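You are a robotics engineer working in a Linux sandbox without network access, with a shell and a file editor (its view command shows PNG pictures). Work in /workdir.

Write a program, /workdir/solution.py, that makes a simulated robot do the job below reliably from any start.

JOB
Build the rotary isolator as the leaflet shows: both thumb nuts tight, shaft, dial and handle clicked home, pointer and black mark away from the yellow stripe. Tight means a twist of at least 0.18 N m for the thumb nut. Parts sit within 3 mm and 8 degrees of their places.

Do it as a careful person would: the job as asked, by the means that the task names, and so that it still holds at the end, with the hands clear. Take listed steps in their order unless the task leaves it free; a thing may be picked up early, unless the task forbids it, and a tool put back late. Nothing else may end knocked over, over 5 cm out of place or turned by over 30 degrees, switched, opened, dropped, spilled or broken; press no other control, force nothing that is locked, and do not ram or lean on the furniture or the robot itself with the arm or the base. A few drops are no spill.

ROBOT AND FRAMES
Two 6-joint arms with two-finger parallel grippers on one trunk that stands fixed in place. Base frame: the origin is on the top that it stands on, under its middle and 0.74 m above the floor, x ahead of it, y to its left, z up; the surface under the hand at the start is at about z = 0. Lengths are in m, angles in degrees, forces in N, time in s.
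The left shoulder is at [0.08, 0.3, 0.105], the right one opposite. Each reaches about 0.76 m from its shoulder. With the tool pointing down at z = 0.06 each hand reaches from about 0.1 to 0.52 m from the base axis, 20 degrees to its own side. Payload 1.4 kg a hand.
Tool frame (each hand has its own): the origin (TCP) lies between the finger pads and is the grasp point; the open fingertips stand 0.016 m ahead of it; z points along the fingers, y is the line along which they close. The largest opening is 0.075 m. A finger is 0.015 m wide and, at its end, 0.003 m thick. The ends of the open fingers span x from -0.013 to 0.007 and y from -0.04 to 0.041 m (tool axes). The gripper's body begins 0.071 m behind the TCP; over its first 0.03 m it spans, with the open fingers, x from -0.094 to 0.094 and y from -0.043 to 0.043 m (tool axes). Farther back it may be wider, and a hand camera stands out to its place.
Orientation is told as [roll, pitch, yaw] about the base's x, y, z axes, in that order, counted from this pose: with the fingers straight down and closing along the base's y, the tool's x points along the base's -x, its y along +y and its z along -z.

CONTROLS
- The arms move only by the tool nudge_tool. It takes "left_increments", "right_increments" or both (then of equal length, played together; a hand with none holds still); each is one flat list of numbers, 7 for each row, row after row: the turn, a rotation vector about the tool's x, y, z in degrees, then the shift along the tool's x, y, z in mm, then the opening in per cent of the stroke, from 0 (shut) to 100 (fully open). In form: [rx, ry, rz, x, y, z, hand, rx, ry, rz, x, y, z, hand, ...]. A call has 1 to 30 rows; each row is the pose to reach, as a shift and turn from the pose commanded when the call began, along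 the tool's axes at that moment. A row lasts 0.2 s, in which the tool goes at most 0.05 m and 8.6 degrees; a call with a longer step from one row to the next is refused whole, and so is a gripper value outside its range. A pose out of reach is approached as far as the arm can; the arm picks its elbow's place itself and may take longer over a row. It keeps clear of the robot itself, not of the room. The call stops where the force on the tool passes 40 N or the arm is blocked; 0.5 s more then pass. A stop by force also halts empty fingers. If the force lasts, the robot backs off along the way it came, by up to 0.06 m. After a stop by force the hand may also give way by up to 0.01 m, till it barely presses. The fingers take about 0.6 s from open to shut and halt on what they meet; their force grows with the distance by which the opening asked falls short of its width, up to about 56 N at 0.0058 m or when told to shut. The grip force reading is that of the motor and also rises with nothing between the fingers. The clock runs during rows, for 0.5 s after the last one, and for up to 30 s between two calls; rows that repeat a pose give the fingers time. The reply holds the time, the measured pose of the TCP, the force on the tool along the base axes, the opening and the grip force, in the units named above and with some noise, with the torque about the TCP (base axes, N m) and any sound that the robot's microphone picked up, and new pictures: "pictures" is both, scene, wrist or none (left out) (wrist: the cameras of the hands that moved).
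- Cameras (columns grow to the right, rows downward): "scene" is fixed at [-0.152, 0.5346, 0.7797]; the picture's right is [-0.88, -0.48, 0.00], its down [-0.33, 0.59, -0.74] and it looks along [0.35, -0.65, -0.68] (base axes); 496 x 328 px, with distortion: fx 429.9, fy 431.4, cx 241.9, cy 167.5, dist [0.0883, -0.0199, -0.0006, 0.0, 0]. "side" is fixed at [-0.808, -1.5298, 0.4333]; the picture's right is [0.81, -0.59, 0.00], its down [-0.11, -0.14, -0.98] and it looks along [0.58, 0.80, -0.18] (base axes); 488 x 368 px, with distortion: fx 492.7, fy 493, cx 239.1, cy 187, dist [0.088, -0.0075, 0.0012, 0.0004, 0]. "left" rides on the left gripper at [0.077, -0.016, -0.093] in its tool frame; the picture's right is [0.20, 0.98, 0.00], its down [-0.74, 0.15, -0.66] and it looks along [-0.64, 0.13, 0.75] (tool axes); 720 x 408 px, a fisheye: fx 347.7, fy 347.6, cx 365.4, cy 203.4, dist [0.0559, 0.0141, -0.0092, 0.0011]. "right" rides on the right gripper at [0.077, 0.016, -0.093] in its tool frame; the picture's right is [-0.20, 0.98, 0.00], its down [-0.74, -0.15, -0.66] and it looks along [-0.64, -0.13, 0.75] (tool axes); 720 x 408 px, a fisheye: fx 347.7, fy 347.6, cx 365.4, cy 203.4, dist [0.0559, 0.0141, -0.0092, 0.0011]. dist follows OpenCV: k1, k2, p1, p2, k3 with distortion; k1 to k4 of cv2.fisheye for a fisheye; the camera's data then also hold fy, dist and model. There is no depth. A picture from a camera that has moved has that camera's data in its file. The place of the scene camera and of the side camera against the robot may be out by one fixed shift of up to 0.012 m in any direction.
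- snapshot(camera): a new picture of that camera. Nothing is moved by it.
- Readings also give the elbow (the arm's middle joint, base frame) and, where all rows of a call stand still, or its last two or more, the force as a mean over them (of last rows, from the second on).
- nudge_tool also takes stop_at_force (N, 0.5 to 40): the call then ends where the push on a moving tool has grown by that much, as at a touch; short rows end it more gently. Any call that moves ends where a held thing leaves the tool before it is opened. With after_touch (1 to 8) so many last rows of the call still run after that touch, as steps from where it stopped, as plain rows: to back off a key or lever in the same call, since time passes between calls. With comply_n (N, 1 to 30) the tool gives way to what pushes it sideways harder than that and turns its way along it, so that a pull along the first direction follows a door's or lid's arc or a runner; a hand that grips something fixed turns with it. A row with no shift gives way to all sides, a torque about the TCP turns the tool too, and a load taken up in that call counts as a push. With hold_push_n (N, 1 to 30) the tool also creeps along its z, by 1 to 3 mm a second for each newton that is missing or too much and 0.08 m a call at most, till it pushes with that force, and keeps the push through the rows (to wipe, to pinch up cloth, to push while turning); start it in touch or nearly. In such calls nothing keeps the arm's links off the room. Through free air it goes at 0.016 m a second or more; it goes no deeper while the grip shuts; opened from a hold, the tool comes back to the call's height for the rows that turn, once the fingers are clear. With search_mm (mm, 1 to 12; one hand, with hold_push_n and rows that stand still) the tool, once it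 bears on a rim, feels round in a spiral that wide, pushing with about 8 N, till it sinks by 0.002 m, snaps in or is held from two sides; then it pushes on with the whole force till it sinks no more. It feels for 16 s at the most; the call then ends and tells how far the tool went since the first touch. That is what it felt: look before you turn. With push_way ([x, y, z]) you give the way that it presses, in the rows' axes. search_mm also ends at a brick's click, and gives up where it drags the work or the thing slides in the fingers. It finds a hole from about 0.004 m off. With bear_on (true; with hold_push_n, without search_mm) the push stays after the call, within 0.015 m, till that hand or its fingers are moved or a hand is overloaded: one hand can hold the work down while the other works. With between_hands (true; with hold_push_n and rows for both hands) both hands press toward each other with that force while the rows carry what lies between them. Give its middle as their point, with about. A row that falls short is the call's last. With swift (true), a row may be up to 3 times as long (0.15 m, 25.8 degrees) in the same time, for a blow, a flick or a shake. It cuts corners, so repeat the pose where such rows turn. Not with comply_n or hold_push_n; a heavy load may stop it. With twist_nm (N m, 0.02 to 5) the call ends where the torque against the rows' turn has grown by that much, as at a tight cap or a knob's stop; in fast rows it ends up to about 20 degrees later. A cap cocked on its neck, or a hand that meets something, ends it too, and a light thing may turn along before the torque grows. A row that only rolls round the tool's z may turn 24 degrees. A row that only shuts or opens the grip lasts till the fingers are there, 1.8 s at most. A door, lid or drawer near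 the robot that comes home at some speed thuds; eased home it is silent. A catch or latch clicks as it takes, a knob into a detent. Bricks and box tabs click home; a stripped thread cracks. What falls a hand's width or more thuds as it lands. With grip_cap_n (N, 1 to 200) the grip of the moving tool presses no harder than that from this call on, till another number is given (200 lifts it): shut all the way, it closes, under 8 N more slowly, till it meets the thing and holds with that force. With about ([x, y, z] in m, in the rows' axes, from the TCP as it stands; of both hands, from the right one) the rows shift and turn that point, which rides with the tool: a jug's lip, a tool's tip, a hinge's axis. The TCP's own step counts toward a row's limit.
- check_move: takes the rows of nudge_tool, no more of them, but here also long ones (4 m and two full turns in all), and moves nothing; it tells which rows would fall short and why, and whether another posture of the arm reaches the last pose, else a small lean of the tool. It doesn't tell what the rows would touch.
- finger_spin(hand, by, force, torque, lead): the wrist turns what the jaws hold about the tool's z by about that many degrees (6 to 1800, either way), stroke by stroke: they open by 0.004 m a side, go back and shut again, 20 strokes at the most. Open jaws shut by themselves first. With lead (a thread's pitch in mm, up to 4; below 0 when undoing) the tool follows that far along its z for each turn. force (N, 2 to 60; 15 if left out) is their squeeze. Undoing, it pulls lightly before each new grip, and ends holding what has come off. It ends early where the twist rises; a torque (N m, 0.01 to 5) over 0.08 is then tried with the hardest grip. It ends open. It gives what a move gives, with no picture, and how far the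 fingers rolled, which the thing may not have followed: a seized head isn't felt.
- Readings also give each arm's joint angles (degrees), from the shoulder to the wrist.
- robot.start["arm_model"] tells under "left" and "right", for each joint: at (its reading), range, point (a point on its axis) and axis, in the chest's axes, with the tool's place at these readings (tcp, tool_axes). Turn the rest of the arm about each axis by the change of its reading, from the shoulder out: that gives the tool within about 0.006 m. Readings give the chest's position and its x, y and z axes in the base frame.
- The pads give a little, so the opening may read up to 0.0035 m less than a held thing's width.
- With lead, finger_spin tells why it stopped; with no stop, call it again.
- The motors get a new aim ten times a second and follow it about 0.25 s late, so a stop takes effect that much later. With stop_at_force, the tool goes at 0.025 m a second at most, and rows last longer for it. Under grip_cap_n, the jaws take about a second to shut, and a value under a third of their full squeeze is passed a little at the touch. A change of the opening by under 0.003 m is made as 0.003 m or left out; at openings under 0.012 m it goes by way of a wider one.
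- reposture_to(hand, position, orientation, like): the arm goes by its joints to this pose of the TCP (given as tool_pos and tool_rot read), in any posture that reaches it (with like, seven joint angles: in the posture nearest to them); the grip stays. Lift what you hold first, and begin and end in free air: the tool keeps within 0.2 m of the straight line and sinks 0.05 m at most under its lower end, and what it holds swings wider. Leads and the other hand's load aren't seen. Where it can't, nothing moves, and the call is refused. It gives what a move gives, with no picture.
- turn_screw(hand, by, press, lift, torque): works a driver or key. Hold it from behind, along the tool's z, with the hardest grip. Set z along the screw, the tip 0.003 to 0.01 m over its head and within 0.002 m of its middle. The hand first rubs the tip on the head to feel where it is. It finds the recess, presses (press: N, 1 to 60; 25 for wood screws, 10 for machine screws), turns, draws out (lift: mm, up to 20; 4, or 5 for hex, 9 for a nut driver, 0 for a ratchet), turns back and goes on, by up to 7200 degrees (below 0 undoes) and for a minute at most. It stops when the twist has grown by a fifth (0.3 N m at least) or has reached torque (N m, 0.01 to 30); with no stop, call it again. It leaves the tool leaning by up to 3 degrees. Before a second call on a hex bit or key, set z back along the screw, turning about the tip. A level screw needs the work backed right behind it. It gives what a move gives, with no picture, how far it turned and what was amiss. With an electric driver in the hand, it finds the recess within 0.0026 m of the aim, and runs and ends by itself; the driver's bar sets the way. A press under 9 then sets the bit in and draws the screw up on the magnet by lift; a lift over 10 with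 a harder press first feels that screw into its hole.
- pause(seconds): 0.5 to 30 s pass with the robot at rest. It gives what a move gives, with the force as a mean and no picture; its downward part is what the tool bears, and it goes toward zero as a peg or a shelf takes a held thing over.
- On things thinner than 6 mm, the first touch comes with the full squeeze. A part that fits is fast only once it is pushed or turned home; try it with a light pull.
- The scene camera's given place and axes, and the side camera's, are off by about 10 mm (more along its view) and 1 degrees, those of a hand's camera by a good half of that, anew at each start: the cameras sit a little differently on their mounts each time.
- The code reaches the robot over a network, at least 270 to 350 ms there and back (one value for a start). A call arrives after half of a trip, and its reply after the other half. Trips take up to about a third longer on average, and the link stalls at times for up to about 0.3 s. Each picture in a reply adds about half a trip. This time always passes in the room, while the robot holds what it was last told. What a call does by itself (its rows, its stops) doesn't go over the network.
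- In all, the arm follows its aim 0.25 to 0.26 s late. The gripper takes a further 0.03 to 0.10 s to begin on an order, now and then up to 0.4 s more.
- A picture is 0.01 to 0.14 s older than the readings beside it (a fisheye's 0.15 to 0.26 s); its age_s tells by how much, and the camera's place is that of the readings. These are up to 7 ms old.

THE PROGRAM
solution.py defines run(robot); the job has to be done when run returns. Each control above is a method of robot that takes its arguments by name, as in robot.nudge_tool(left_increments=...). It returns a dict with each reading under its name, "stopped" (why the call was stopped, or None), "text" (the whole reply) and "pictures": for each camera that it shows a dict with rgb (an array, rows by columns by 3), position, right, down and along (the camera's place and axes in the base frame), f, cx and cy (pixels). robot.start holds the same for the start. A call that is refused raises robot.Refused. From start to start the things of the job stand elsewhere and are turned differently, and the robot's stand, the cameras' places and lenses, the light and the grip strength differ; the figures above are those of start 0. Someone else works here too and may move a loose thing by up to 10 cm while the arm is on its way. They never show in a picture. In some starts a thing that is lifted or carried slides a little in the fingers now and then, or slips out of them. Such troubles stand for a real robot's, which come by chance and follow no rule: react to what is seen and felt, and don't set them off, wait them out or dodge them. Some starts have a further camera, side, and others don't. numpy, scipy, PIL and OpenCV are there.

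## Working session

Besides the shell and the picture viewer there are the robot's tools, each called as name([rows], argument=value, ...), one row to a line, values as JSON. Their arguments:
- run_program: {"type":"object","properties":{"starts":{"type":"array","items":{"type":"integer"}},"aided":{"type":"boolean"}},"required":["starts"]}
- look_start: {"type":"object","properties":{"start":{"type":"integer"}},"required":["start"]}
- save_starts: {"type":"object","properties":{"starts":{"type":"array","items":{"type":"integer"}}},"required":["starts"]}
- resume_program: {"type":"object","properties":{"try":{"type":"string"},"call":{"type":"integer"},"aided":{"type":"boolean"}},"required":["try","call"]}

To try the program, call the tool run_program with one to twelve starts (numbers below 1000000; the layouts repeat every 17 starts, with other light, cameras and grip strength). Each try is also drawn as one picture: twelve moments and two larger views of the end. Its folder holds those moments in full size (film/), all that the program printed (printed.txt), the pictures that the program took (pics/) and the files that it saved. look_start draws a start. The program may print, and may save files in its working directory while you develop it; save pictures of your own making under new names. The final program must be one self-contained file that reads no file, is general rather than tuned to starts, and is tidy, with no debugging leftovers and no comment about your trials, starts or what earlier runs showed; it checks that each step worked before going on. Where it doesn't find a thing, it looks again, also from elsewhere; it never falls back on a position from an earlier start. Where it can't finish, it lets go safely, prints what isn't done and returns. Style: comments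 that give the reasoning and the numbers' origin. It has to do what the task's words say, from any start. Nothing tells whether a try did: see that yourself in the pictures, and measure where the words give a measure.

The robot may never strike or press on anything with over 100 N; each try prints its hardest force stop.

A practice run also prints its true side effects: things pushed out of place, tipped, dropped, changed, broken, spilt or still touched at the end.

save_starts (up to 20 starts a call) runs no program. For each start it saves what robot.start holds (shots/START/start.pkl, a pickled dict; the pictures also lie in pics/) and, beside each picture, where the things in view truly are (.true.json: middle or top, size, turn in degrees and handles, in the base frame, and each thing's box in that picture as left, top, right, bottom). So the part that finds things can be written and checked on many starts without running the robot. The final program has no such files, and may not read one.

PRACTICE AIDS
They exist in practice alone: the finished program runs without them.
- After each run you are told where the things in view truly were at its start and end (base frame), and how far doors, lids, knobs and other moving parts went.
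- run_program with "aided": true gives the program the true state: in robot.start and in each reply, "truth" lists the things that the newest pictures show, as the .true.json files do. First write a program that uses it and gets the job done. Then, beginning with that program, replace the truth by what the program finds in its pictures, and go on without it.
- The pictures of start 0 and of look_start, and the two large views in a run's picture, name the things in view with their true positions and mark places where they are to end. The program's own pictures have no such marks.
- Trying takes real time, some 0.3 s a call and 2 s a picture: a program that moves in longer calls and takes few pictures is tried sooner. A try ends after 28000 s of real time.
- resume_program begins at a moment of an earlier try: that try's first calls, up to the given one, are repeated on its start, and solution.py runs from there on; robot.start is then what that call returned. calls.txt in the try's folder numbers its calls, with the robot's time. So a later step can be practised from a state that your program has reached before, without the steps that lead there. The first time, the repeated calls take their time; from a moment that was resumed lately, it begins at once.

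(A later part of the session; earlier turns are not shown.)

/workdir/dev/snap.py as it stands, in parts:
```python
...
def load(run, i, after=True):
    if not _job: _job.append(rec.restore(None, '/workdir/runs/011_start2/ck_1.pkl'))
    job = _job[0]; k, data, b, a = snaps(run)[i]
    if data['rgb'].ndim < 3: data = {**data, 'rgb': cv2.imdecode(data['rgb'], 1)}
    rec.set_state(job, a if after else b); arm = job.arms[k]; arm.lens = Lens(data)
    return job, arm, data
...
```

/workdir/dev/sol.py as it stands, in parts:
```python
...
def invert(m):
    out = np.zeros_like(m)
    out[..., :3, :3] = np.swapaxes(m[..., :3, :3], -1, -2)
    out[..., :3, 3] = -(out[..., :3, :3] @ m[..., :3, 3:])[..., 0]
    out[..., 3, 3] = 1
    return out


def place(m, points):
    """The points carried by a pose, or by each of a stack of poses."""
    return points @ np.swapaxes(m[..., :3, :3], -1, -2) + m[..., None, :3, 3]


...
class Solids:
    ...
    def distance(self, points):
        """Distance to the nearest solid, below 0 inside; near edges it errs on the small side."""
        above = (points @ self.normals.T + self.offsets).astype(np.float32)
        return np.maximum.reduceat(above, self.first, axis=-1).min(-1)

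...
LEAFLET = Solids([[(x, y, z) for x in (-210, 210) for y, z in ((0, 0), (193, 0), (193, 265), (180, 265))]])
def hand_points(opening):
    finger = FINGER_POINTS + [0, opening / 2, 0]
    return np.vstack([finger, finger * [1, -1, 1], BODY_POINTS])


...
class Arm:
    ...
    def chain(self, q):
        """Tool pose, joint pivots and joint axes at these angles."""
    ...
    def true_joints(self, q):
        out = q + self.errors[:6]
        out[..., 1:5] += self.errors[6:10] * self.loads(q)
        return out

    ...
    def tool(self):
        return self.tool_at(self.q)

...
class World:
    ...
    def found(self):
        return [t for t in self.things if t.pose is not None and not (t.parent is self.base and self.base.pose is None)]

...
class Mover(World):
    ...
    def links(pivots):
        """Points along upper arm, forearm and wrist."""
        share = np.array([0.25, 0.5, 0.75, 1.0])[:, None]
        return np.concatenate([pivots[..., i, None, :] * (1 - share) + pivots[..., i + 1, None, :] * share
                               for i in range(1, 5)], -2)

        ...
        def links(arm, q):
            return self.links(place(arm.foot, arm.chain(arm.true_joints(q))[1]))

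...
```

```bash
cd /workdir; cat dev/src/j_run.py dev/src/i_nuts.py; cat dev/lg.sh dev/lg2.sh; ls runs/043* | head -30
```

```text
# --------------------------------------------------------------------------- the run

class Job(Tightener):
    """Takes the leaflet's steps in order and tries a step anew after a mishap."""

    ATTEMPTS = 12

    def retreat(self, arm):
        """Let go of whatever is fixed, and rise straight till the hand and its load are clear."""
        if arm.held is None and arm.command == 0:
            arm.play(arm.q[None], still=3, opening=arm.opening + 10)
        if arm.held is not None and arm.opening < arm.width - 3:
            self.lose(arm.held)
        tools = pose(at=np.outer(np.arange(0, 140, 10), UP)) @ arm.tool
        gaps = self.things_gap(tools, arm.opening, (), arm.held and (arm.held.shape, arm.held.pose))
        for tool in tools[np.argmax(gaps >= min(8, gaps.max())):0:-1]:
            path = arm.line(tool, 6.0)
            if path is not None and self.room_gap(arm, path, arm.opening).min() > -3:
                arm.play(path, still=1)
                break

    def persist(self, name, action):
        """Do something; after a mishap, get clear and try it anew."""
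        for attempt in range(self.ATTEMPTS):
            try:
                self.log("STEP", None, None, name, attempt)
                for arm in self.arms if attempt else []:
                    self.retreat(arm)
                return action()
            except (Trouble, self.robot.Refused, np.linalg.LinAlgError) as trouble:
                print(f"{name}: {trouble}"[:160])
                self.log("TROUBLE", None, None, str(trouble))
        raise Trouble(f"{self.ATTEMPTS} tries at the {name} failed")

    def carry_out(self, step):
        """Take a step of the leaflet, or what is left of it."""
        self.take_stock()
        if step.thing is None:
            self.fit(self.fitter, step, self.fetch(step))
        self.inspect(self.fitter, step)
        if step.kind == "nut":
            self.tighten(self.fitter, step.thing)

    def wind_up(self):
        """Put down whatever is still held, and take the hands away."""
        for arm in self.arms:
            try:
                self.retreat(arm)
                if arm.held is not None:
                    self.move_over(arm.held, arm, {GRIPS[arm.held.kind][0]: 0.0})
                self.rest(arm)
            except (Trouble, self.robot.Refused) as trouble:
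                print(f"The {arm.side} hand is not put away: {trouble}")


def run(robot):
    job = Job(robot)
    to_do = list(job.steps)
    try:
        job.persist("survey", job.explore)
        while to_do:
            job.persist(to_do[0].kind, lambda: job.carry_out(to_do[0]))
            to_do.pop(0)
    except (Trouble, robot.Refused) as trouble:
        print(f"Stopped, because {trouble}. Not done: {', '.join(step.kind for step in to_do)}.")
    job.wind_up()
    if not to_do:
        print("The isolator is built.")


# --------------------------------------------------------------------------- thumb nuts

SPIN_GRIP = Grip(0, 0, 0, 25.2, 7, 13, 0)
SPIN_OPENING = 38.0
# The twist rises by about 0.01 N m a degree once a nut is down.  0.18 is asked for, and the
# fingers slip at about 0.43, so the last twist aims between the two.
SNUG_NM, TIGHT_NM = 0.14, 0.27


class Tightener(Builder):
    """Runs the thumb nuts down.  The robot's own finger_spin goes by the readings, and as the
    last joint's axis lies 43 mm beside the fingers, these then truly stray by some 4 mm in a
    quarter turn.  So the strokes are made here, with the arm's errors taken out."""

    base_stood = None

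    def spin_poses(self, nut, yaws, lower=0.0):
        yaws = np.atleast_1d(yaws)
        at = pose(np.outer(yaws, UP), nut.pose[:3, 3] - np.outer(lower + 0 * yaws, UP))
        return self.base.world @ at @ SPIN_GRIP.held

    def free_stroke(self, arm, nut):
        """First and last turn of the longest clockwise stroke in which the fingers' wedges pass
        the shaft, even with the nut right down."""
        yaws = -np.arange(0, 720, 5) * DEG
        tools = self.spin_poses(nut, yaws, nut.pose[2, 3] - PLATE_TOP)
        free = np.isfinite(self.descents(arm, tools, THREAD_START + 5, SPIN_OPENING, 1.2, [nut], upright=True))
        free[1:] &= norm(np.diff(arm.solve(tools)[0], axis=0)) < 20 * DEG
        runs = [list(run) for ok, run in itertools.groupby(range(len(yaws)), free.__getitem__) if ok]
        run = max(runs, key=len, default=[])
        if len(run) < 10:
            raise Trouble("the hand has no room to turn the nut")
        spare = max(len(run) - 41, 2) // 2
        return yaws[run[spare]], yaws[run[-1 - spare]]

    def turned_since(self, arm, yaw):
        """How far the hand has turned clockwise from this turn; a stroke is under 270 degrees."""
        now = yaw_of(invert(self.base.world) @ arm.tool @ invert(SPIN_GRIP.held))
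        return wrap(yaw - now - np.pi * 0.75) + np.pi * 0.75

    def come_round(self, arm, nut, yaw):
        """Bring the open fingers down round the nut, correcting just before their tips pass its top."""
        tips = np.array([[0, s * SPIN_OPENING / 2, TIP_Z] for s in (1, -1)])
        self.find_base(arm, self.travel(arm, self.spin_poses(nut, yaw, -30)[0], opening=SPIN_OPENING))
        self.slide(arm, self.spin_poses(nut, yaw, -13)[0], still=1)
        self.settle(arm, self.spin_poses(nut, yaw, -11)[0], tips, 1.2, tries=2)
        self.slide(arm, self.spin_poses(nut, yaw)[0], step=3.0, still=1, stop_at_force=14)

    def pull(self, nut):
        """Friction in the thread drags the loose base round.  This is the shift of the nut, up to
        3 mm a stroke, that swings the base back to how it stood and draws it some way home."""
        now, home = self.base.world, self.base_stood
        pull = ((home - now)[:3, :3] @ nut.pose[:3, 3] + 0.3 * (home - now)[:3, 3]) * [1, 1, 0]
        return pull * min(1, 3 / (norm(pull) + 1e-9))

    def stroke(self, arm, nut, first, last, step, press, twist_nm):
        """Grip the nut and turn it, bearing down by `press` millimetres (3 N each) so that the
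        thread takes and the loose base keeps still.  Returns whether the twist was reached."""
        start = self.spin_poses(nut, first)[0]
        if norm((start[:3, 3] - arm.tool[:3, 3]) * [0.6, 0.6, 1]) > 7:
            raise Trouble("the fingers are not round the nut")
        self.step(arm, arm.between(arm.q, arm.solve(start, arm.q)[0]), still=1, pressing=True, opening=0.0)
        if abs(arm.opening - SPIN_GRIP.width + 0.7) > 2.6:
            raise Trouble("the fingers did not close on the nut")
        yaws = np.linspace(first, last, int((first - last) / step) + 2)[1:]
        tools = self.spin_poses(nut, yaws, press + (first - yaws) * PITCH / (2 * np.pi))
        path = arm.solve(pose(at=np.outer((first - yaws) / (first - last), self.pull(nut))) @ tools)[0]
        ran = arm.play(path, still=1, pressing=True, swift=True, twist_nm=twist_nm)
        turned = self.turned_since(arm, first)
        self.log("stroke", None, None, turned / DEG, step / DEG, arm.opening, arm.force, np.array(arm.reply[arm.side + "_moment"]), str(arm.reply["stopped"])[28:50])
        height = max(nut.pose[2, 3] - turned * PITCH / (2 * np.pi), PLATE_TOP)
        self.put(nut, self.base, shift(*nut.pose[:2, 3], height, yaw_of(nut.pose) - turned), (0.1, 0.1, 0.4), (0.3, 0.3, 8))
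        if not ran and "torque" not in arm.reply["stopped"]:
            raise Trouble(f"the {arm.side} arm was stopped: {arm.reply['stopped']}")
        return not ran

    def swing_back(self, arm, nut, first):
        """Open, go back to a stroke's first turn, and see where the base has been pushed to."""
        turned = self.turned_since(arm, first)
        yaws = np.linspace(first - turned, first, int(abs(turned) / (19 * DEG)) + 2)[1:]
        self.belief.loosen(self.base, "pose", np.diag(spreads((1.5, 1.5, 0), (0, 0, 1.5)) ** 2))
        path = np.vstack([arm.q, arm.q, arm.solve(self.spin_poses(nut, yaws))[0]])
        self.find_base(arm, self.step(arm, path, look=True, opening=SPIN_OPENING, at_row=1, swift=True))
        self.log("back", None, None, nut in self.fits, nut.pose[:3, 3], untwist(invert(self.spin_poses(nut, first)[0]) @ arm.tool)[:3],
                 self.base.pose[:2, 3], yaw_of(self.base.pose) / DEG)

    def tighten(self, arm, nut):
        """Run a nut down, swiftly but for its last turn, and then twist it tight slowly."""
        first, last = self.free_stroke(arm, nut)
        self.log("free", None, None, first / DEG, (first - last) / DEG)
        self.come_round(arm, nut, first)
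        self.base_stood = self.base.world if self.base_stood is None else self.base_stood
        snug = False
        for _ in range(int(1.5 * THREAD_START / PITCH * 2 * np.pi / (first - last)) + 3):
            near = nut.pose[2, 3] < PLATE_TOP + 1.2 * PITCH
            if not snug:
                snug = self.stroke(arm, nut, first, last, (10 if near else 21) * DEG, 3, SNUG_NM)
            elif self.stroke(arm, nut, first, max(last, first - 60 * DEG), 2.5 * DEG, 5, TIGHT_NM):
                break
            else:
                snug = False
            self.swing_back(arm, nut, first)
        else:
            raise Trouble("the nut does not get tight")
        self.step(arm, arm.q[None], still=2, opening=SPIN_OPENING)
        self.belief.loosen(nut, "pose", np.diag(spreads((0, 0, 1), 0) ** 2))
        self.slide(arm, shift(z=30) @ arm.tool, look=True)
        self.log("tight", None, None, nut in self.fits, nut.pose[:3, 3])
        if nut.pose[2, 3] > PLATE_TOP + 2.5:
            raise Trouble("the nut is tight before it is down")
        self.put(nut, self.base, shift(*nut.pose[:2, 3], PLATE_TOP, yaw_of(nut.pose)), 0.2, (0.3, 0.3, 5))
#!/bin/bash
# the dev log without the lines about things lying about
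grep -vE "^  [a-z ]+ [rl] m=|^PIC|^check|^settle|${2:-^zzz}" /workdir/runs/$1/dev.txt | uniq | cut -c1-150 | tail -${3:-90}
#!/bin/bash
# lg2.sh RUN "from-regex" kinds-regex [lines]: the log from a line on, with the fits of these kinds only
grep -n -m1 -A3000 "$2" /workdir/runs/$1/dev.txt | sed -E 's/^[0-9]+[-:]//' | awk -v k="^  (new )?($3) " '/^check/ {next} /^  / && $0 !~ k {next} {print}' | uniq | cut -c1-${5:-140} | head -${4:-50}
runs/043_start72:
calls.txt
ck_1.pkl
ck_2.pkl
ck_3.pkl
ck_4.pkl
ck_e.pkl
dev.txt
film
film.png
log.pkl
pics
printed.txt
snaps.pkl
solution.py

runs/043_start73:
calls.txt
ck_1.pkl
ck_10.pkl
ck_11.pkl
ck_12.pkl
ck_13.pkl
ck_14.pkl
ck_15.pkl
ck_2.pkl
ck_3.pkl
ck_4.pkl
ck_5.pkl
ck_6.pkl
```

```bash
cd /workdir; cat runs/043_start86/printed.txt | tail -20; bash dev/lg.sh 043_start86 "^zzz" 60
```

```text
shaft: the right arm was stopped: stopped in row 12 (right hand): the held thing left the tool; the commanded pose is now the measured one
shaft: the shaft is nowhere to be seen
shaft: the shaft is nowhere to be seen
shaft: the shaft is nowhere to be seen
shaft: the shaft is nowhere to be seen
shaft: the shaft is nowhere to be seen
shaft: the shaft is nowhere to be seen
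shaft: the shaft is nowhere to be seen
shaft: the shaft is nowhere to be seen
shaft: the shaft is nowhere to be seen
shaft: the shaft is nowhere to be seen
shaft: the shaft is nowhere to be seen
STOP 12 tries at the shaft failed
done 0 cpu 340 wall 2348 MB 331
STEP  survey 0
leaflet  (np.float32(1.7659177), np.float64(514.0), np.float64(-106.0), np.float64(-0.6632251157578453))
leave  [-11.71  -9.91  -4.01   5.99  15.99  25.99  35.99  45.99  55.99  65.99  75.99  85.99  95.99 105.99 115.99]
leaflet  (np.float32(1.7027115), np.float64(526.0), np.float64(-112.0), np.float64(-0.6632251157578453))
CHECKPOINT e 56
STEP  shaft 0
fetch  shaft ((0.0, 90, 0, 0, 0, 0), np.float64(1.3))
shut  7.0 49.8
slides  [0.86 0.82 0.81 0.79 0.69 0.57]
held  [  -0.21    0.05   47.95 -126.98 -126.94    1.15]
CALL 72 230.8 stopped in row 12 (right hand): the held thing left the tool; the commanded pose is now the measured one
TROUBLE  the right arm was stopped: stopped in row 12 (right hand): the held thing left the tool; the commanded pose is now the measured one
STEP  shaft 1
TROUBLE  the shaft is nowhere to be seen
STEP  shaft 2
TROUBLE  the shaft is nowhere to be seen
STEP  shaft 3
TROUBLE  the shaft is nowhere to be seen
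STEP  shaft 4
TROUBLE  the shaft is nowhere to be seen
STEP  shaft 5
TROUBLE  the shaft is nowhere to be seen
STEP  shaft 6
TROUBLE  the shaft is nowhere to be seen
STEP  shaft 7
TROUBLE  the shaft is nowhere to be seen
STEP  shaft 8
TROUBLE  the shaft is nowhere to be seen
STEP  shaft 9
TROUBLE  the shaft is nowhere to be seen
STEP  shaft 10
TROUBLE  the shaft is nowhere to be seen
STEP  shaft 11
TROUBLE  the shaft is nowhere to be seen
```

View /workdir/runs/043_start86/film.png

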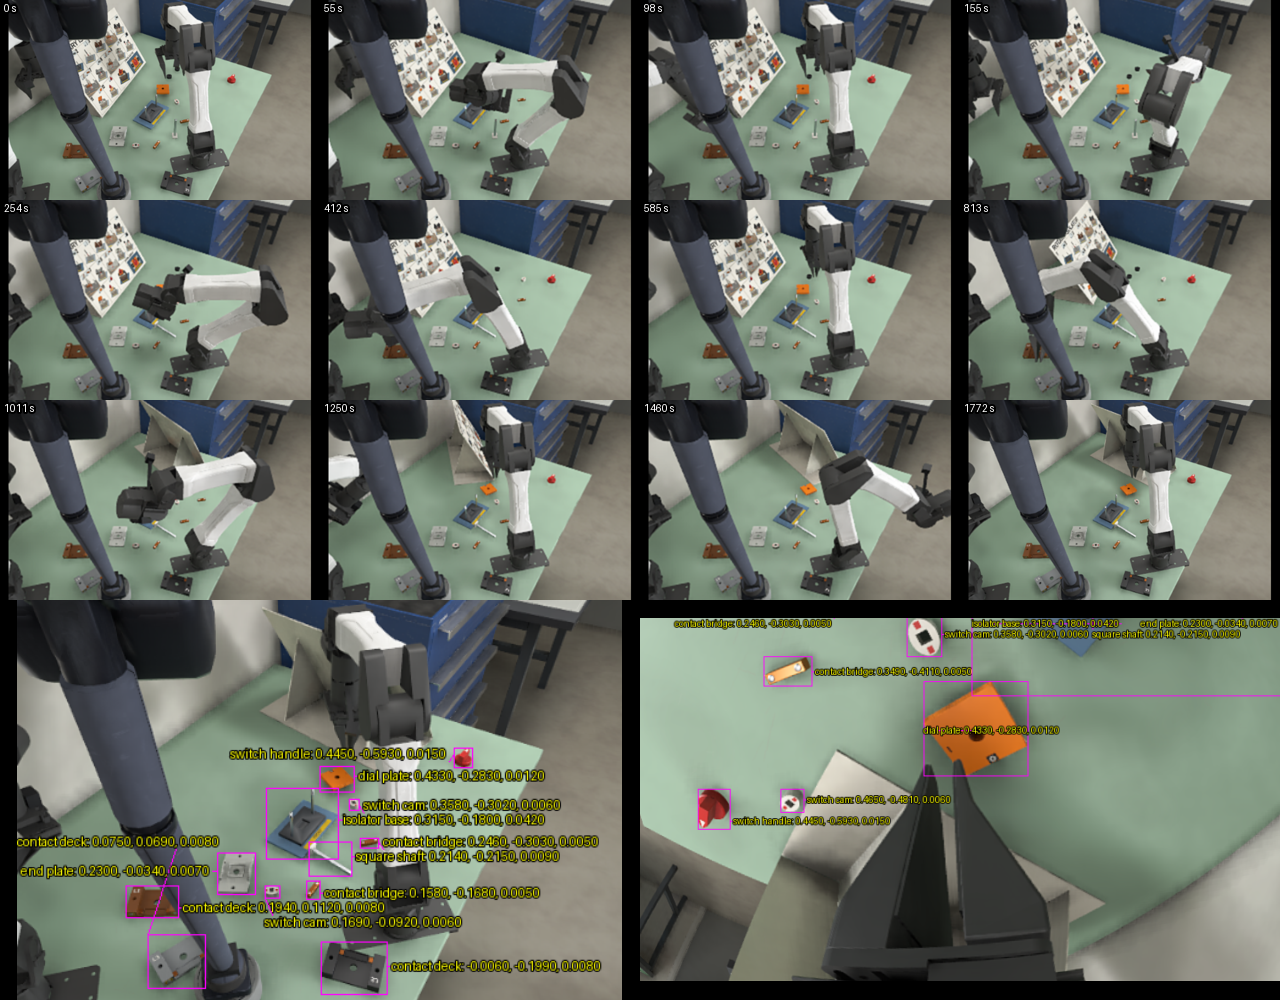

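```bash
cd /workdir; cat dev/src/f_moves.py
```

```text
# --------------------------------------------------------------------------- moving about

FAR = 30.0                                      # gaps beyond this are not worked out
SPOTS = CHART[::12, ::12].reshape(-1, 3)
# The robot won't move nearer to itself than some balls and rods allow; these were fitted, within
# 4 mm, to what check_move passes.  A ball is x, y, z, radius; a finger's y counts from its pad.
LINK_RADIUS = 54.0
CAMERA_BALL = np.array([77.0, 16, -93, 22])
HAND_BALLS = np.array([[-11.0, 0, -80, 43], [-67, 0, -83, 44]])
FINGER_BALLS = np.array([[-5.0, -2, -3, 15], [-10, -4, -57, 32], [-75, 20, -62, 11]])
POLE_RODS = (((32, 0, 0), (-123, 0, 450), 22), ((6, 0, 0), (6, 0, 35), 49))


class Trouble(Exception):
    """A step did not work; the state of things has been noted, so it can be tried anew."""


class NoWay(Trouble):
    """No route was found; nothing has moved."""


class Mover(World):
    """Plans and makes moves that keep clear of everything known."""

    def __init__(self, robot):
        super().__init__(robot)
        self.robot, self.surveyed = robot, False
        self.random = np.random.default_rng(0)
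        # Postures with the hand up and its camera looking down, to choose views and detours from.
        low, high = np.array([[-125, -50, 40, -20, 30, -115], [125, 60, 150, 85, 150, 115]]) * DEG
        for arm in self.arms:
            q = self.random.uniform(low, high, (100000, 6))
            tool = in_lots(arm.tool_at, q, 5000)
            camera = tool @ arm.mount
            arm.park = arm.home
            arm.postures = q[(camera[:, 2, 2] < -0.72) & (camera[:, 2, 3] < 370) & (tool[:, 2, 3] > 110)]
        for arm in self.arms:
            self.glimpse(arm, self.take_in(arm, robot.start["pictures"][arm.side]))

    def other(self, arm):
        return self.arms[arm is self.arms[0]]

    @staticmethod
    def links(pivots):
        """Points along upper arm, forearm and wrist."""
        share = np.array([0.25, 0.5, 0.75, 1.0])[:, None]
        return np.concatenate([pivots[..., i, None, :] * (1 - share) + pivots[..., i + 1, None, :] * share
                               for i in range(1, 5)], -2)

    @staticmethod
    def hand_gap(in_hand, shape, opening):
        """Gap between the gripper and a shape at each of these poses in the tool's frame."""
        gap = np.full(len(in_hand), FAR)
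        near = hand_distance(place(in_hand, shape.middle[None])[:, 0], opening) < shape.radius + FAR
        if near.any():
            tips = hand_points(opening)
            tips = tips[tips[:, 2] > -12]
            gap[near] = np.minimum(hand_distance(place(in_hand[near], shape.hull_points), opening).min(1),
                                   shape.distance(place(invert(in_hand[near]), tips)).min(1))
        return np.minimum(gap, FAR)

    @staticmethod
    def part_gap(poses, shape, other):
        """Gap between a shape at each of these poses in another's frame, and that other."""
        gap = np.full(len(poses), FAR)
        near = other.distance(place(poses, shape.middle[None])[:, 0]) < shape.radius + FAR
        if near.any():
            gap[near] = np.minimum(other.distance(place(poses[near], shape.hull_points)).min(1),
                                   shape.distance(place(invert(poses[near]), other.hull_points)).min(1))
        return np.minimum(gap, FAR)

    def own_gap(self, arm, q, opening):
        """Gap of an arm to the pole, the arms' feet and its own shoulder and upper arm: as the
        robot's own check sees it, which goes by the readings, and as it truly is."""
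        tool, pivots, _ = arm.chain(q)
        finger = FINGER_BALLS + [0, opening / 2, 0, 0]
        balls = np.vstack([CAMERA_BALL * [1, -np.sign(arm.shoulder[1]), 1, 1], HAND_BALLS, finger, finger * [1, -1, 1, 1]])
        middles, ahead = place(tool, balls[:, :3]), (pivots[:, 1] - pivots[:, 0]) * [1, 1, 0]
        motor = arm.shoulder + 44 * ahead / norm(ahead)[:, None] + 97 * UP
        gaps = [norm(middles - motor[:, None]) - 25, rod_distance(middles, pivots[:, 1], pivots[:, 2]) - 42]
        gaps += [norm(np.maximum(np.abs(middles - a.shoulder) - [7, 72, 46], 0)) - 33 for a in self.arms]
        gaps = [gap - balls[:, 3] for gap in gaps]
        points = np.concatenate([middles, self.links(pivots)], 1)
        radii = np.r_[balls[:, 3], np.full(points.shape[1] - len(balls), LINK_RADIUS)]
        gaps += [rod_distance(points, np.array(a), np.array(b)) - radius - radii for a, b, radius in POLE_RODS]
        gripper, true = hand_points(opening), arm.tool_at(q)
        gaps += [FIXTURES.distance(place(true, gripper[gripper[:, 0] < 10][::3])) - 3,
                 FIXTURES.distance(place(true, arm.mount[None, :3, 3])) - 18]
        return np.concatenate(gaps, 1).min(1)

    def room_gap(self, arm, q, opening, load=None, parked=False):
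        """Gap of the arm to the robot, and to the leaflet and the fences less 10 mm for what the
        chart may be off.  The other arm counts as it stands, or as parked."""
        def links(arm, q):
            return self.links(place(arm.foot, arm.chain(arm.true_joints(q))[1]))

        tools, gaps = arm.tool_at(q), [self.own_gap(arm, q, opening)]
        hand, limbs = place(tools, hand_points(opening)[::3]), links(arm, q)
        if load is not None:
            part = place(tools @ load[1], load[0].hull_points[::6])
            gaps.append(FIXTURES.distance(part + 2 * UP).min(1))
            hand = np.concatenate([hand, part], 1)
        other = self.other(arm)
        stands = other.park if parked else other.q
        theirs = cKDTree(np.vstack([links(other, stands), place(other.tool_at(stands), hand_points(STROKE)[::3])]))
        gaps += [theirs.query(hand[:, ::4])[0].min(1) - LINK_RADIUS - 10, theirs.query(limbs)[0].min(1) - 2 * LINK_RADIUS - 10]
        for points, radius in ((hand, 10), (limbs, LINK_RADIUS + 10)):
            gaps.append(-(points[..., :2] @ self.fences[:, :2].T + self.fences[:, 2]).max((1, 2)) - radius)
            if self.leaflet is not None:
                # An arm whose camera has not yet seen known things may be 30 mm off the chart.
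                doubt = 30 / (1 + arm.sure_looks)
                gaps.append(LEAFLET.distance(place(invert(self.leaflet), points)).min(1) - radius - doubt)
        if not self.surveyed:
            # Until the table is known, stay over the height of any part and near the shoulder.
            gaps += [hand[..., 2].min(1) - 115, 370 - norm(hand[..., :2] - arm.shoulder[:2]).max(1)]
        return np.min(gaps, axis=0)

    def things_gap(self, tools, opening, ignore=(), load=None):
        """Gap of the gripper, and of its load (shape, pose in hand), to the things."""
        gap = np.full(len(tools), FAR)
        for thing in self.found():
            if thing not in ignore and not isinstance(thing.parent, Arm):
                at = thing.world
                gap = np.minimum(gap, self.hand_gap(invert(tools) @ at, thing.shape, opening))
                if load is not None:
                    gap = np.minimum(gap, self.part_gap(invert(at) @ tools @ load[1], load[0], thing.shape))
        return gap

    def gap(self, arm, q):
        """Gap of the arm as it is, with what it holds, to everything."""
        if len(q) > LOT:
            return in_lots(lambda some: self.gap(arm, some), q)
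        load = arm.held and (arm.held.shape, arm.held.pose)
        tools, lowest = arm.tool_at(q), hand_points(arm.opening)
        if load:
            lowest = np.vstack([lowest, place(load[1], load[0].corners)])
        return np.min([self.room_gap(arm, q, arm.opening, load), self.things_gap(tools, arm.opening, (), load),
                       place(tools, lowest)[..., 2].min(1)], axis=0)

    def route(self, arm, goal, margin=14.0, search=0):
        """Corners of a free way to a posture, or None.  It goes straight in the joints if it
        can, else back along the fingers, across and in, else round by some raised posture; at
        last it is sought at random, for `search` rounds."""
        start, known = arm.q, {}
        ends = np.array([start, goal])
        end_gaps, end_places = self.gap(arm, ends), arm.tool_at(ends)[:, :3, 3]

        def spare(q):
            # Near either end the way may be as narrow as it is there.
            away = norm(arm.tool_at(q)[:, None, :3, 3] - end_places)
            needed = end_gaps - 1.5 + 0.1 * np.maximum(away - 30, 0) + np.clip(-end_gaps, 0, 0.4 * away)
            return self.gap(arm, q) - np.minimum(needed.min(1), margin)

        def free(a, b):
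            key = a.tobytes() + b.tobytes()
            if key not in known:
                q = arm.between(a, b, pace=0.4)
                known[key] = all(spare(q[k::3]).min() >= 0 for k in range(min(3, len(q))))
            return known[key]

        def raised_by(q, height):
            goal = shift(z=max(height - 55, 0)) @ arm.tool_at(q) @ shift(z=-min(height, 55))
            return arm.solve(goal, q, turn_weight=20.0)[0] if height else q

        heights = (0, 25, 55, 90, 130)
        outs, ins = ([raised_by(q, h) for h in heights] for q in ends)
        pairs = sorted(itertools.product(range(len(heights)), repeat=2), key=sum)
        ways = [[outs[i], ins[j]] for i, j in pairs]
        detours = arm.postures[np.argsort(norm(arm.postures - start) + norm(arm.postures - goal))[:300]]
        detours = detours[self.gap(arm, detours) > margin][::3][:25]
        ways += [[outs[i], via, ins[j]] for i, j in ((1, 1), (3, 1), (1, 3), (3, 3), (0, 0)) for via in detours]
        refusals = 0
        for way in itertools.chain(ways, self.grown_ways(arm, ends, spare, free, search)):
            corners = [start] + way + [goal]
            corners = [start] + [b for a, b in zip(corners, corners[1:]) if a is not b and norm(a - b) > 0]
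            if refusals < 12 and all(free(a, b) for a, b in zip(corners, corners[1:])):
                if self.allowed(arm, corners):
                    return corners
                refusals += 1
        return None

    def grown_ways(self, arm, ends, spare, free, rounds):
        """Grow a tree of short free steps from each end; where they meet, cut the corners."""
        trees = [[ends[0]]], [[ends[1]]]
        for turn in range(rounds):
            tree, other = trees[turn % 2], trees[1 - turn % 2]
            aim = self.random.choice(arm.postures) if turn % 4 > 1 else other[-1][-1]
            branch = min(tree, key=lambda some: norm(some[-1] - aim))
            tips = np.clip(branch[-1] + self.random.normal(0, 5 * DEG, (40, 6)), arm.low, arm.high)
            room = spare(tips)
            tip = tips[np.argmax(np.where(room < 0, -99, np.minimum(room, 8) / 60 - norm(tips - aim)))]
            if free(branch[-1], tip):
                tree.append(branch + [tip])
                meets = min(other, key=lambda some: norm(some[-1] - tip))
                if free(tip, meets[-1]):
                    way, i = (tree[-1] + meets[::-1])[::1 - 2 * (turn % 2)], 0
                    while i < len(way) - 2:
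                        i += 1
                        del way[i:next((j for j in range(len(way) - 1, i, -1) if free(way[i - 1], way[j])), i)]
                    yield way[1:-1]

    def allowed(self, arm, corners):
        """Whether the robot's own check passes the way, with the fingers as they are."""
        q = np.vstack([arm.between(a, b) for a, b in zip(corners, corners[1:])] or corners)
        rows = arm.rows(arm.chain(q[::-(len(q) // 30 + 1)][::-1])[0])
        try:
            reply = self.robot.check_move(**{f"{arm.side}_increments": rows.round(3).ravel().tolist()})
        except self.robot.Refused:
            return False
        self.log("check", None, None, reply["text"][:200])
        return "every row is in reach" in reply["text"]

    def follow_route(self, arm, corners, look=False, **options):
        """Go along the corners, resting a row at each so that the lagging arm does not cut it.
        A part is carried at half the pace."""
        legs = [arm.between(a, b, 0.5 if arm.held else 1.0) for a, b in zip(corners, corners[1:])] or [corners[0][None]]
        path = np.vstack([np.vstack([leg, leg[-1:]]) for leg in legs])
        return self.step(arm, path, look=look, **options)

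    def step(self, arm, path, look=False, still=0, **options):
        """Run a path, with a picture at its end if asked; that has to wait for the arm to rest."""
        if not arm.play(path, max(still, 2 * look), look, **options):
            raise Trouble(f"the {arm.side} arm was stopped: {arm.reply['stopped']}")
        if "out of reach" in arm.reply["text"] and norm((arm.read - arm.chain(path[-1])[0])[:3, 3]) > 5:
            raise Trouble(f"the {arm.side} arm falls short of its aim")
        if look:
            return self.take_in(arm, arm.reply["pictures"][arm.side])

    def look(self, arm):
        return self.step(arm, arm.q[None], look=True)

    def rest(self, arm):
        """Park an arm out of the other's way."""
        if norm(arm.q - arm.park) > 3 * DEG:
            corners = self.route(arm, arm.park, search=100)
            if corners:
                self.follow_route(arm, corners)

    def choose_park(self, arm):
        """A raised posture on the arm's own side, well clear of everything."""
        choice = np.vstack([arm.home, arm.postures])
        hand = place(arm.tool_at(choice), BODY_POINTS)
        aside = (hand[..., 1] * np.sign(arm.shoulder[1])).min(1) > 210
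        choice = choice[aside & (norm(hand[..., :2] - arm.shoulder[:2]).min(1) > 130)]
        arm.park = choice[np.argmax(np.minimum(self.gap(arm, choice), 28) - norm(choice - arm.home))]

    def view(self, arm, spots, worth, farthest=460.0):
        """Take a picture from the posture that shows most of what the spots are worth.
        Returns it and which spots it shows."""
        mask = cv2.dilate(self.finger_mask(arm), np.ones((41, 41)))

        def sharpness(q):
            cameras = arm.tool_at(q) @ arm.mount
            points = place(invert(cameras), spots)
            pixels, reach = arm.lens.project(points), norm(points)
            shown = arm.lens.shows(pixels, 45) & (reach < farthest) & (cameras[:, 2:3, 3] > 0.62 * reach)
            return (shown & (sample(mask, pixels, cv2.INTER_NEAREST) == 0)) * (1.3 - 0.6 * reach / farthest)

        merit = in_lots(lambda q: sharpness(q) @ worth, arm.postures) * (1 - 0.05 * norm(arm.postures - arm.q))
        # New postures tell more about the arm's errors, and show what was hidden before.
        used = np.array([q for a, q, _ in self.glimpses if a is arm][-8:] + [arm.q])
        merit *= 1 - 0.5 * np.exp(-(norm(arm.postures[:, None] - used).min(1) / 0.6) ** 2)
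        order = np.argsort(-merit)
        for group in np.array_split(order, 10):
            group = group[(merit[group] > 0) & (self.gap(arm, arm.postures[group]) > 18)]
            for i in group[:3]:
                corners = self.route(arm, arm.postures[i])
                if corners:
                    return self.follow_route(arm, corners, look=True), sharpness(arm.postures[i:i + 1])[0] > 0
        return None, None

    def survey(self, wanted, worth, arms, pictures):
        """Look over the table until `wanted()` holds, each time at what is worth most of the
        SPOTS; their worth falls as they are seen."""
        nearer = np.argmin([norm(SPOTS - arm.shoulder) for arm in self.arms], axis=0)
        own = {arm: nearer == i for i, arm in enumerate(self.arms)}
        arm = arms[0]
        for _ in range(pictures):
            if wanted():
                break
            beyond = (SPOTS[:, :2] @ self.fences[:, :2].T + self.fences[:, 2]).max(1) > 100
            arm = max(arms, key=lambda a: (worth * ~beyond)[own[a]].sum() * (2 if a is arm else 1))
            self.rest(self.other(arm))
            keep = worth > 0.01 * worth.max()
            picture, shown = self.view(arm, SPOTS[keep], (worth * np.where(beyond, 0.3, 1))[keep])
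            if picture is None:
                worth[own[arm]] *= 0.3
                continue
            worth[np.flatnonzero(keep)[shown]] *= 0.12
            self.drop_doubtful()
            self.search(arm, picture)
            self.glimpse(arm, picture, anew=not self.surveyed)
        return wanted()

    def within_reach(self):
        """Worth of the SPOTS for a search of the whole table."""
        reach = np.min([norm(SPOTS - arm.shoulder) for arm in self.arms], axis=0)
        return np.clip((620 - reach) / 150, 0, 1) * np.clip((SPOTS[:, 0] + 80) / 160, 0, 1)

    def leave_leaflet(self, arm):
        """A hand may start under the leaflet's sloping board.  It then first draws out along the
        board without turning, as any other move could catch it.  It veers a little to the front,
        for a wall may stand behind."""
        if self.leaflet is None:
            return
        way = self.leaflet[:3, :3] @ [np.sign((invert(self.leaflet) @ arm.tool)[0, 3]), -0.3, 0]
        tools = pose(at=np.outer(np.arange(0, 150, 10), way)) @ arm.tool
        gaps = LEAFLET.distance(place(invert(self.leaflet) @ tools, hand_points(arm.opening))).min(1)
        self.log("leave", None, None, gaps)
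        for tool in tools[np.argmax(gaps >= min(70, gaps.max())):0:-1] if gaps[0] < 45 else []:
            path = arm.line(tool, 10.0)
            if path is not None and self.own_gap(arm, path, arm.opening).min() > 15:
                arm.play(path, still=1)
                break

    def tie_in(self, arm):
        """Have an arm look at what the other has found.  Until it has, the two may be 7 degrees
        at odds, and what it finds would be charted centimetres off."""
        self.rest(self.other(arm))
        for _ in range(8):
            known = self.found()
            if arm.sure_looks >= 4 or not known:
                return
            worth = np.array([t.shape.radius * min(t.seen, 2) for t in known])
            picture, _ = self.view(arm, np.array([t.middle for t in known]), worth)
            if picture is None:
                return
            self.glimpse(arm, picture)

    def explore(self):
        """Find the leaflet and the parts.  One arm goes first: the other stays where it is until
        the leaflet, which may stand right beside it, is on the chart."""
        worth, self.arms[1].park = self.within_reach(), self.arms[1].q
        for pictures in (6, 2, 2):
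            self.survey(lambda: False, worth, self.arms[:1], pictures)
            self.find_leaflet()
            if self.leaflet is not None:
                break
        self.leave_leaflet(self.arms[1])
        self.arms[1].park = self.arms[1].q
        self.tie_in(self.arms[1])
        self.survey(lambda: False, worth, self.arms[::-1], 3)
        self.survey(lambda: not self.missing() and all(t.seen > 1 for t in self.things if t.shape.radius > 40),
                    worth, self.arms[::-1], 10)
        self.find_leaflet()
        self.surveyed = True
        for arm in self.arms:
            self.choose_park(arm)

    def look_for(self, wanted, around):
        """Search round a place, then everywhere."""
        near = np.exp(-0.5 * (norm(SPOTS - around * [1, 1, 0]) / 80) ** 2)
        return self.survey(wanted, near, self.arms, 4) or self.survey(wanted, self.within_reach(), self.arms, 12)

    def drop_doubtful(self, misses=2):
        """A loose thing that pictures fail to show where it should be is missing again."""
        for thing in self.found():
            if thing.parent is None and thing.misses >= min(misses, thing.seen):
                thing.last, thing.pose = thing.pose[:3, 3], None
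```

```bash
cd /workdir; sed -n 1,400p dev/src/b_shapes.py | grep -n -A32 "LEAFLET\b" | head -80; head -5 runs/043_start86/calls.txt; wc -l runs/043_start86/calls.txt; ls runs/043_start86/pics | wc -l; cat dev/snap.py
```

```text
221:LEAFLET = Solids([[(x, y, z) for x in (-210, 210) for y, z in ((0, 0), (193, 0), (193, 265), (180, 265))]])
222-
223-
224-def hand_points(opening):
225-    finger = FINGER_POINTS + [0, opening / 2, 0]
226-    return np.vstack([finger, finger * [1, -1, 1], BODY_POINTS])
227-
228-
229-def hand_distance(points, opening):
230-    """Distance of points (tool frame) from the gripper."""
231-    folded = points.copy()
232-    folded[..., 1] = np.abs(points[..., 1]) - opening / 2
233-    return np.minimum(FINGER.distance(folded), HAND_BODY.distance(points))
234-
235-
236-def fingers_hide(eye, points, opening, grow):
237-    """Whether a finger stands between the eye and each point (tool frame)."""
238-    root = [0, opening / 2, 0]
239-    return np.any([FINGER.hides(eye * side - root, points * side - root, grow)
240-                   for side in ([1, 1, 1], [1, -1, 1])], axis=0)
1 2.6 s check_move
2 8.1 s nudge_tool
3 16.2 s check_move
4 23.0 s nudge_tool
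5 24.2 s nudge_tool
608 runs/043_start86/calls.txt
450
"""snap.py RUN i,j,.. [crop x0,y0,x1,y1 (upright)] [scale] [n = no overlay]: pictures with the filter's outlines"""
import sys, pickle, glob, rec, mont, sol
from sol import *
_c = {}
def snaps(run):
    if run not in _c:
        _c.clear(); out = []; f = open(f'/workdir/runs/{run}/snaps.pkl', 'rb')
        while True:
            try: out.append(pickle.load(f))
            except EOFError: break
        _c[run] = out[0] if isinstance(out[0], list) else out
    return _c[run]
_job = []
def load(run, i, after=True):
    if not _job: _job.append(rec.restore(None, '/workdir/runs/011_start2/ck_1.pkl'))
    job = _job[0]; k, data, b, a = snaps(run)[i]
    if data['rgb'].ndim < 3: data = {**data, 'rgb': cv2.imdecode(data['rgb'], 1)}
    rec.set_state(job, a if after else b); arm = job.arms[k]; arm.lens = Lens(data)
    return job, arm, data
def overlay(job, arm, data, crop, s, draw=True):
    x0, y0, x1, y1 = crop; im = cv2.resize(data['rgb'][::-1, ::-1][y0:y1, x0:x1], None, fx=s, fy=s, interpolation=cv2.INTER_CUBIC)
    class P: lens = arm.lens
    for t in job.found() if draw else []:
        view = job.expect(arm, t)[0]
        if view[2, 3] < 0: continue
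        sight = Sight(P, t.shape, view, job.cover(arm, t), most=5000)
        if len(sight.edges):
            for u, v in ((arm.lens.size - 1 - sight.outline(view)[1] - [x0, y0] + .5) * s - .5):
                cv2.circle(im, (int(u * 8), int(v * 8)), 7, (255, 0, 255) if t.parent is arm else (0, 255, 255) if t.parent else (255, 255, 0), -1, cv2.LINE_AA, 3)
    return im
if __name__ == '__main__':
    a = sys.argv; crop = tuple(map(int, a[3].split(','))) if len(a) > 3 else (0, 0, 720, 408); s = float(a[4]) if len(a) > 4 else 1
    ims = [overlay(*load(a[1], int(i)), crop, s, len(a) < 6) for i in a[2].split(',')]
    mont.grid(ims, max(1, min(len(ims), 1500 // ims[0].shape[1]))); print(len(snaps(a[1])))
```

```bash
cd /workdir; grep -n -A45 "def find_leaflet" dev/src/e_world.py; cat dev/rec.py; grep -E "^PIC" runs/043_start86/dev.txt | sed -n '60,64p'; grep -c "^PIC" runs/043_start86/dev.txt
```

```text
446:    def find_leaflet(self):
447-        """The leaflet is a 420 mm front edge with bare table before it and none behind."""
448-        covered = (self.viewed & ~self.table)[::2, ::2] & self.on_table
449-        chart = covered.astype(np.float32) - self.table[::2, ::2]
450-        x, y = np.meshgrid(*[np.arange(-45, 46) * 2 * CELL] * 2)
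451-        best = (0.0,)
452-        for yaw in np.arange(-180, 180, 2) * DEG:
453-            u, v = x * np.cos(yaw) + y * np.sin(yaw), y * np.cos(yaw) - x * np.sin(yaw)
454-            behind = (np.abs(u) < 210) & (v > 0) & (v < 70)
455-            before = (np.abs(u) < 250) & (v < 0) & (v > -40)
456-            beside = (np.abs(u) > 210) & (np.abs(u) < 260) & (v > 0) & (v < 25)
457-            template = (behind / behind.sum() - (before | beside) / (before | beside).sum()).astype(np.float32)
458-            merit = cv2.filter2D(chart, -1, template, borderType=cv2.BORDER_CONSTANT)
459-            row, column = np.unravel_index(merit.argmax(), merit.shape)
460-            best = max(best, (merit[row, column], *CHART[2 * row, 2 * column, :2], yaw))
461-        self.log("leaflet", None, None, best)
462-        if best[0] > 1.1:                       # 2 is a perfect match, and 1 one side of it
463-            self.leaflet = shift(best[1], best[2], yaw=best[3])
464-
465-    def log(self, *a, **k):
466-        pass
import cv2, pickle, time, numpy as np, sol
class Rec:
    """records every call"""
    def __init__(s, r): s.r = r; s.start = r.start; s.Refused = r.Refused; s.base_calls = 0; s.log = [('start', {}, r.start)]
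    def __getattr__(s, n):
        def f(**kw):
            t = time.time(); o = getattr(s.r, n)(**kw); s.log.append((n, kw, {**o, 'pictures': None, 'wall': (t, time.time())}))
            h = [l for l in o['text'].split('\n') if l.startswith(('heard', 'stopped'))]
            if h: say('CALL', s.base_calls + len(s.log) - 1, o.get('clock'), ' | '.join(h)[:140])
            return o
        return f
    def save(s): pickle.dump(s.log, open('log.pkl', 'wb'))
OUT = [None]
def say(*a):
    if OUT[0] is None: OUT[0] = open('dev.txt', 'w')
    print(*a, file=OUT[0], flush=True)
def brief(t): return ' | '.join(l for l in t.split('\n') if not l.startswith(('left_', 'right_', 'chest', 'clock', 'right joints', 'left joints')))
def log(self, what, side, fit, *a, **k):
    f = lambda v: brief(v) if isinstance(v, str) else np.round(v, 2) if not isinstance(v, (bool, tuple, type(None))) else v
    if fit is None: say(what, side or '', *[f(v) for v in a]); return
    say(f'  {what:14s} {side[0]} m={fit.merit:.2f} e={fit.edge_merit:.2f} b={fit.body_merit:.2f} k={fit.mark_merit:.2f}',
        (f'n={len(fit.sight.edges)} r={np.linalg.norm(fit.view[:3,3]):.0f}' if fit.merit else ''), *[f(v) for v in a], *[f(v) for v in k.values()])
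sol.World.log = log
import os, sys, traceback
np.set_printoptions(linewidth=200, suppress=True, precision=2)
def checkpoint(job, name):
    R = job.robot; job.robot = None
    for a in job.arms: a.robot = None
    fits, job.fits = job.fits, {}
    n = getattr(R, 'base_calls', 0) + len(R.log) - 1
    g, job.glimpses = job.glimpses, []; pickle.dump((n, job), open(f'ck_{name}.pkl', 'wb')); job.glimpses = g; say('CHECKPOINT', name, n)
    job.robot, job.fits = R, fits
    for a in job.arms: a.robot = R
def restore(R, path):
    n, job = pickle.load(open(path, 'rb')); job.robot = R
    if R is not None: R.base_calls = n
    for t in job.things: t.__dict__.setdefault('tried', []); t.__dict__.setdefault('sought', False); t.__dict__.setdefault('grade', 1.0); t.__dict__.setdefault('taken_from', t.pose)
    for t in job.things: t.__dict__.setdefault('left_at', next((st.rests for st in getattr(job, 'steps', []) if st.thing is t), None))
    for a in job.arms: a.robot = R; a.heard = ''; a.__dict__.setdefault('sure_looks', 8); a.__dict__.setdefault('force_looked', a.force); a.__dict__.setdefault('tries', 0); a.__dict__.setdefault('grip', None)
    return job
# ---- state snapshots at each picture
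SNAPS = []
ARM_KEYS = 'q errors rest mount opening width q_looked finger_fits'.split()
def state(job):
    ref = lambda p: None if p is None else ('arm', job.arms.index(p)) if p in job.arms else ('thing', job.things.index(p))
    return dict(things=[(t.pose, ref(t.parent), t.seen, t.misses) for t in job.things], cov=job.belief.covariance.astype(np.float64), leaflet=job.leaflet,
                arms=[({k: getattr(a, k) for k in ARM_KEYS}, ref(a.held)) for a in job.arms])
def set_state(job, s):
    deref = lambda r: None if r is None else (job.arms if r[0] == 'arm' else job.things)[r[1]]
    for t, (p, r, seen, misses) in zip(job.things, s['things']): t.pose, t.parent, t.seen, t.misses, t.shape = p, deref(r), seen, misses, sol.SHAPES[t.kind]
    for a, (d, h) in zip(job.arms, s['arms']): a.__dict__.update(d); a.held = deref(h)
    job.belief.covariance, job.leaflet = s['cov'].copy(), s['leaflet']
def record_snaps():
    take_in = sol.World.take_in
    def f(self, arm, data):
        before = state(self); say(f'PIC {len(SNAPS)} call {self.robot.base_calls + len(self.robot.log) - 1}'); out = take_in(self, arm, data)
        d = dict(data); d['rgb'] = cv2.imencode('.png', data['rgb'])[1]
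        with open('snaps.pkl', 'ab') as f: pickle.dump((self.arms.index(arm), d, before, state(self)), f)
        SNAPS.append(0); return out
    sol.World.take_in = f
PIC 59 call 149
PIC 60 call 154
PIC 61 call 156
PIC 62 call 159
PIC 63 call 161
222
```

```bash
cd /workdir/dev; export OMP_NUM_THREADS=1; cat > t60.py <<'E'
import sys, pickle, snap, rec, mont
from sol import *
run = sys.argv[1]
log = pickle.load(open(f'/workdir/runs/{run}/log.pkl','rb'))
import re
pics = [tuple(map(int, re.findall(r'\d+', l))) for l in open(f'/workdir/runs/{run}/dev.txt') if l.startswith('PIC')]
for i, c in pics:
    t = log[c][2]['clock']
    if 560 < t < 830:
        job, arm, d = snap.load(run, i)
        o = log[c][2]
        def lg(a):
            hand = place(a.tool, hand_points(a.opening)); limbs = job.links(place(a.foot, a.chain(a.true_joints(a.q))[1]))
            return LEAFLET.distance(place(invert(job.leaflet), hand)).min(), LEAFLET.distance(place(invert(job.leaflet), limbs)).min() - 54
        print(i, c, t, arm.side, arm.tool[:3,3].round(), np.round(o[arm.side+'_contact_force']), np.round(lg(arm)), len(job.found()))
print(job.leaflet.round(2))
E
python t60.py 043_start86
```

```text
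71 181 567.9 left [206. 390. 211.] [1. 0. 2.] [288. 269.] 15
72 183 574.4 left [ 41.  87. 166.] [ 0.  1. -2.] [203. 185.] 15
73 185 581.1 left [336. 333. 170.] [ 0. -1.  1.] [92. 56.] 15
74 187 585.3 left [242. 454. 167.] [ 2. -1. -0.] [174. 153.] 15
75 189 592.9 left [297. -34. 156.] [-0. -2. -0.] [114. 181.] 15
76 193 603.3 right [ 164. -256.  116.] [ 1. -0.  0.] [326. 357.] 15
77 195 608.3 right [ 181. -174.  153.] [ 1. -2.  1.] [283. 371.] 15
78 197 612.1 right [ 295. -187.  149.] [-0.  0.  1.] [232. 319.] 15
79 200 626.0 right [ 199. -179.  157.] [ 1. -0.  1.] [280. 335.] 15
80 202 630.6 right [ 275. -299.  167.] [-0. -0.  0.] [298. 305.] 15
81 205 641.3 right [291.  53. 198.] [-3. -1. -2.] [105. 139.] 15
82 208 650.9 right [ 121. -483.  169.] [-1. -1.  0.] [525. 403.] 15
83 234 665.2 right [ 304. -451.  158.] [-0.  2. -0.] [403. 406.] 15
84 238 678.5 left [305. 311. 185.] [ 0. -1.  0.] [141. 222.] 15
85 240 684.2 left [190. 211. 138.] [ 2. -1.  0.] [148. 139.] 15
86 242 692.5 left [300. 344. 197.] [ 0. -1.  2.] [183. 158.] 15
87 244 698.6 left [396. -19. 198.] [ 2. -3.  2.] [ 84. 168.] 15
88 247 709.1 left [ 53. 452. 164.] [-0. -1.  1.] [322. 321.] 15
89 249 717.2 left [ 78. -64. 182.] [-1.  4. -1.] [209. 218.] 15
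90 251 721.8 left [ 123. -183.  197.] [ 1. -3.  0.] [200. 182.] 15
91 254 732.3 left [241. 452. 159.] [-1. -0.  2.] [174. 153.] 15
92 258 742.3 right [326. -82. 241.] [0. 1. 0.] [192. 220.] 15
93 260 746.8 right [ 485. -192.  183.] [-3. -3. -2.] [117. 127.] 15
94 263 757.5 right [ 287. -157.  143.] [-0.  0.  0.] [213. 254.] 15
95 265 762.1 right [ 215. -259.  135.] [ 0. -0.  0.] [304. 337.] 15
96 267 770.2 right [ 217. -442.  179.] [-0. -0.  1.] [457. 365.] 15
97 269 776.4 right [ 292. -111.  183.] [-1. -0.  1.] [203. 277.] 15
98 272 787.5 right [ 314. -421.  140.] [3. 1. 1.] [274. 250.] 15
99 274 794.9 right [226.  99. 165.] [-0. -5. -1.] [140. 187.] 15
100 277 808.0 right [358. 109. 224.] [1. 1. 1.] [51. 89.] 15
101 279 813.0 right [ 86.  85. 129.] [0. 1. 1.] [98. 68.] 15
102 282 822.9 right [ 183. -602.  175.] [-1. -2.  2.] [559. 402.] 15
103 284 828.4 right [ 310. -257.  175.] [ 1. -0. -1.] [286. 379.] 15
[[   0.79    0.62    0.    526.  ]
 [  -0.62    0.79   -0.   -112.  ]
 [  -0.      0.      1.      0.  ]
 [   0.      0.      0.      1.  ]]
```

```bash
cd /workdir/dev; export OMP_NUM_THREADS=1; python snap.py 043_start86 73,75,81,84,87,92,93,99,100 0,0,720,408 0.66 n
```

```text
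222
```

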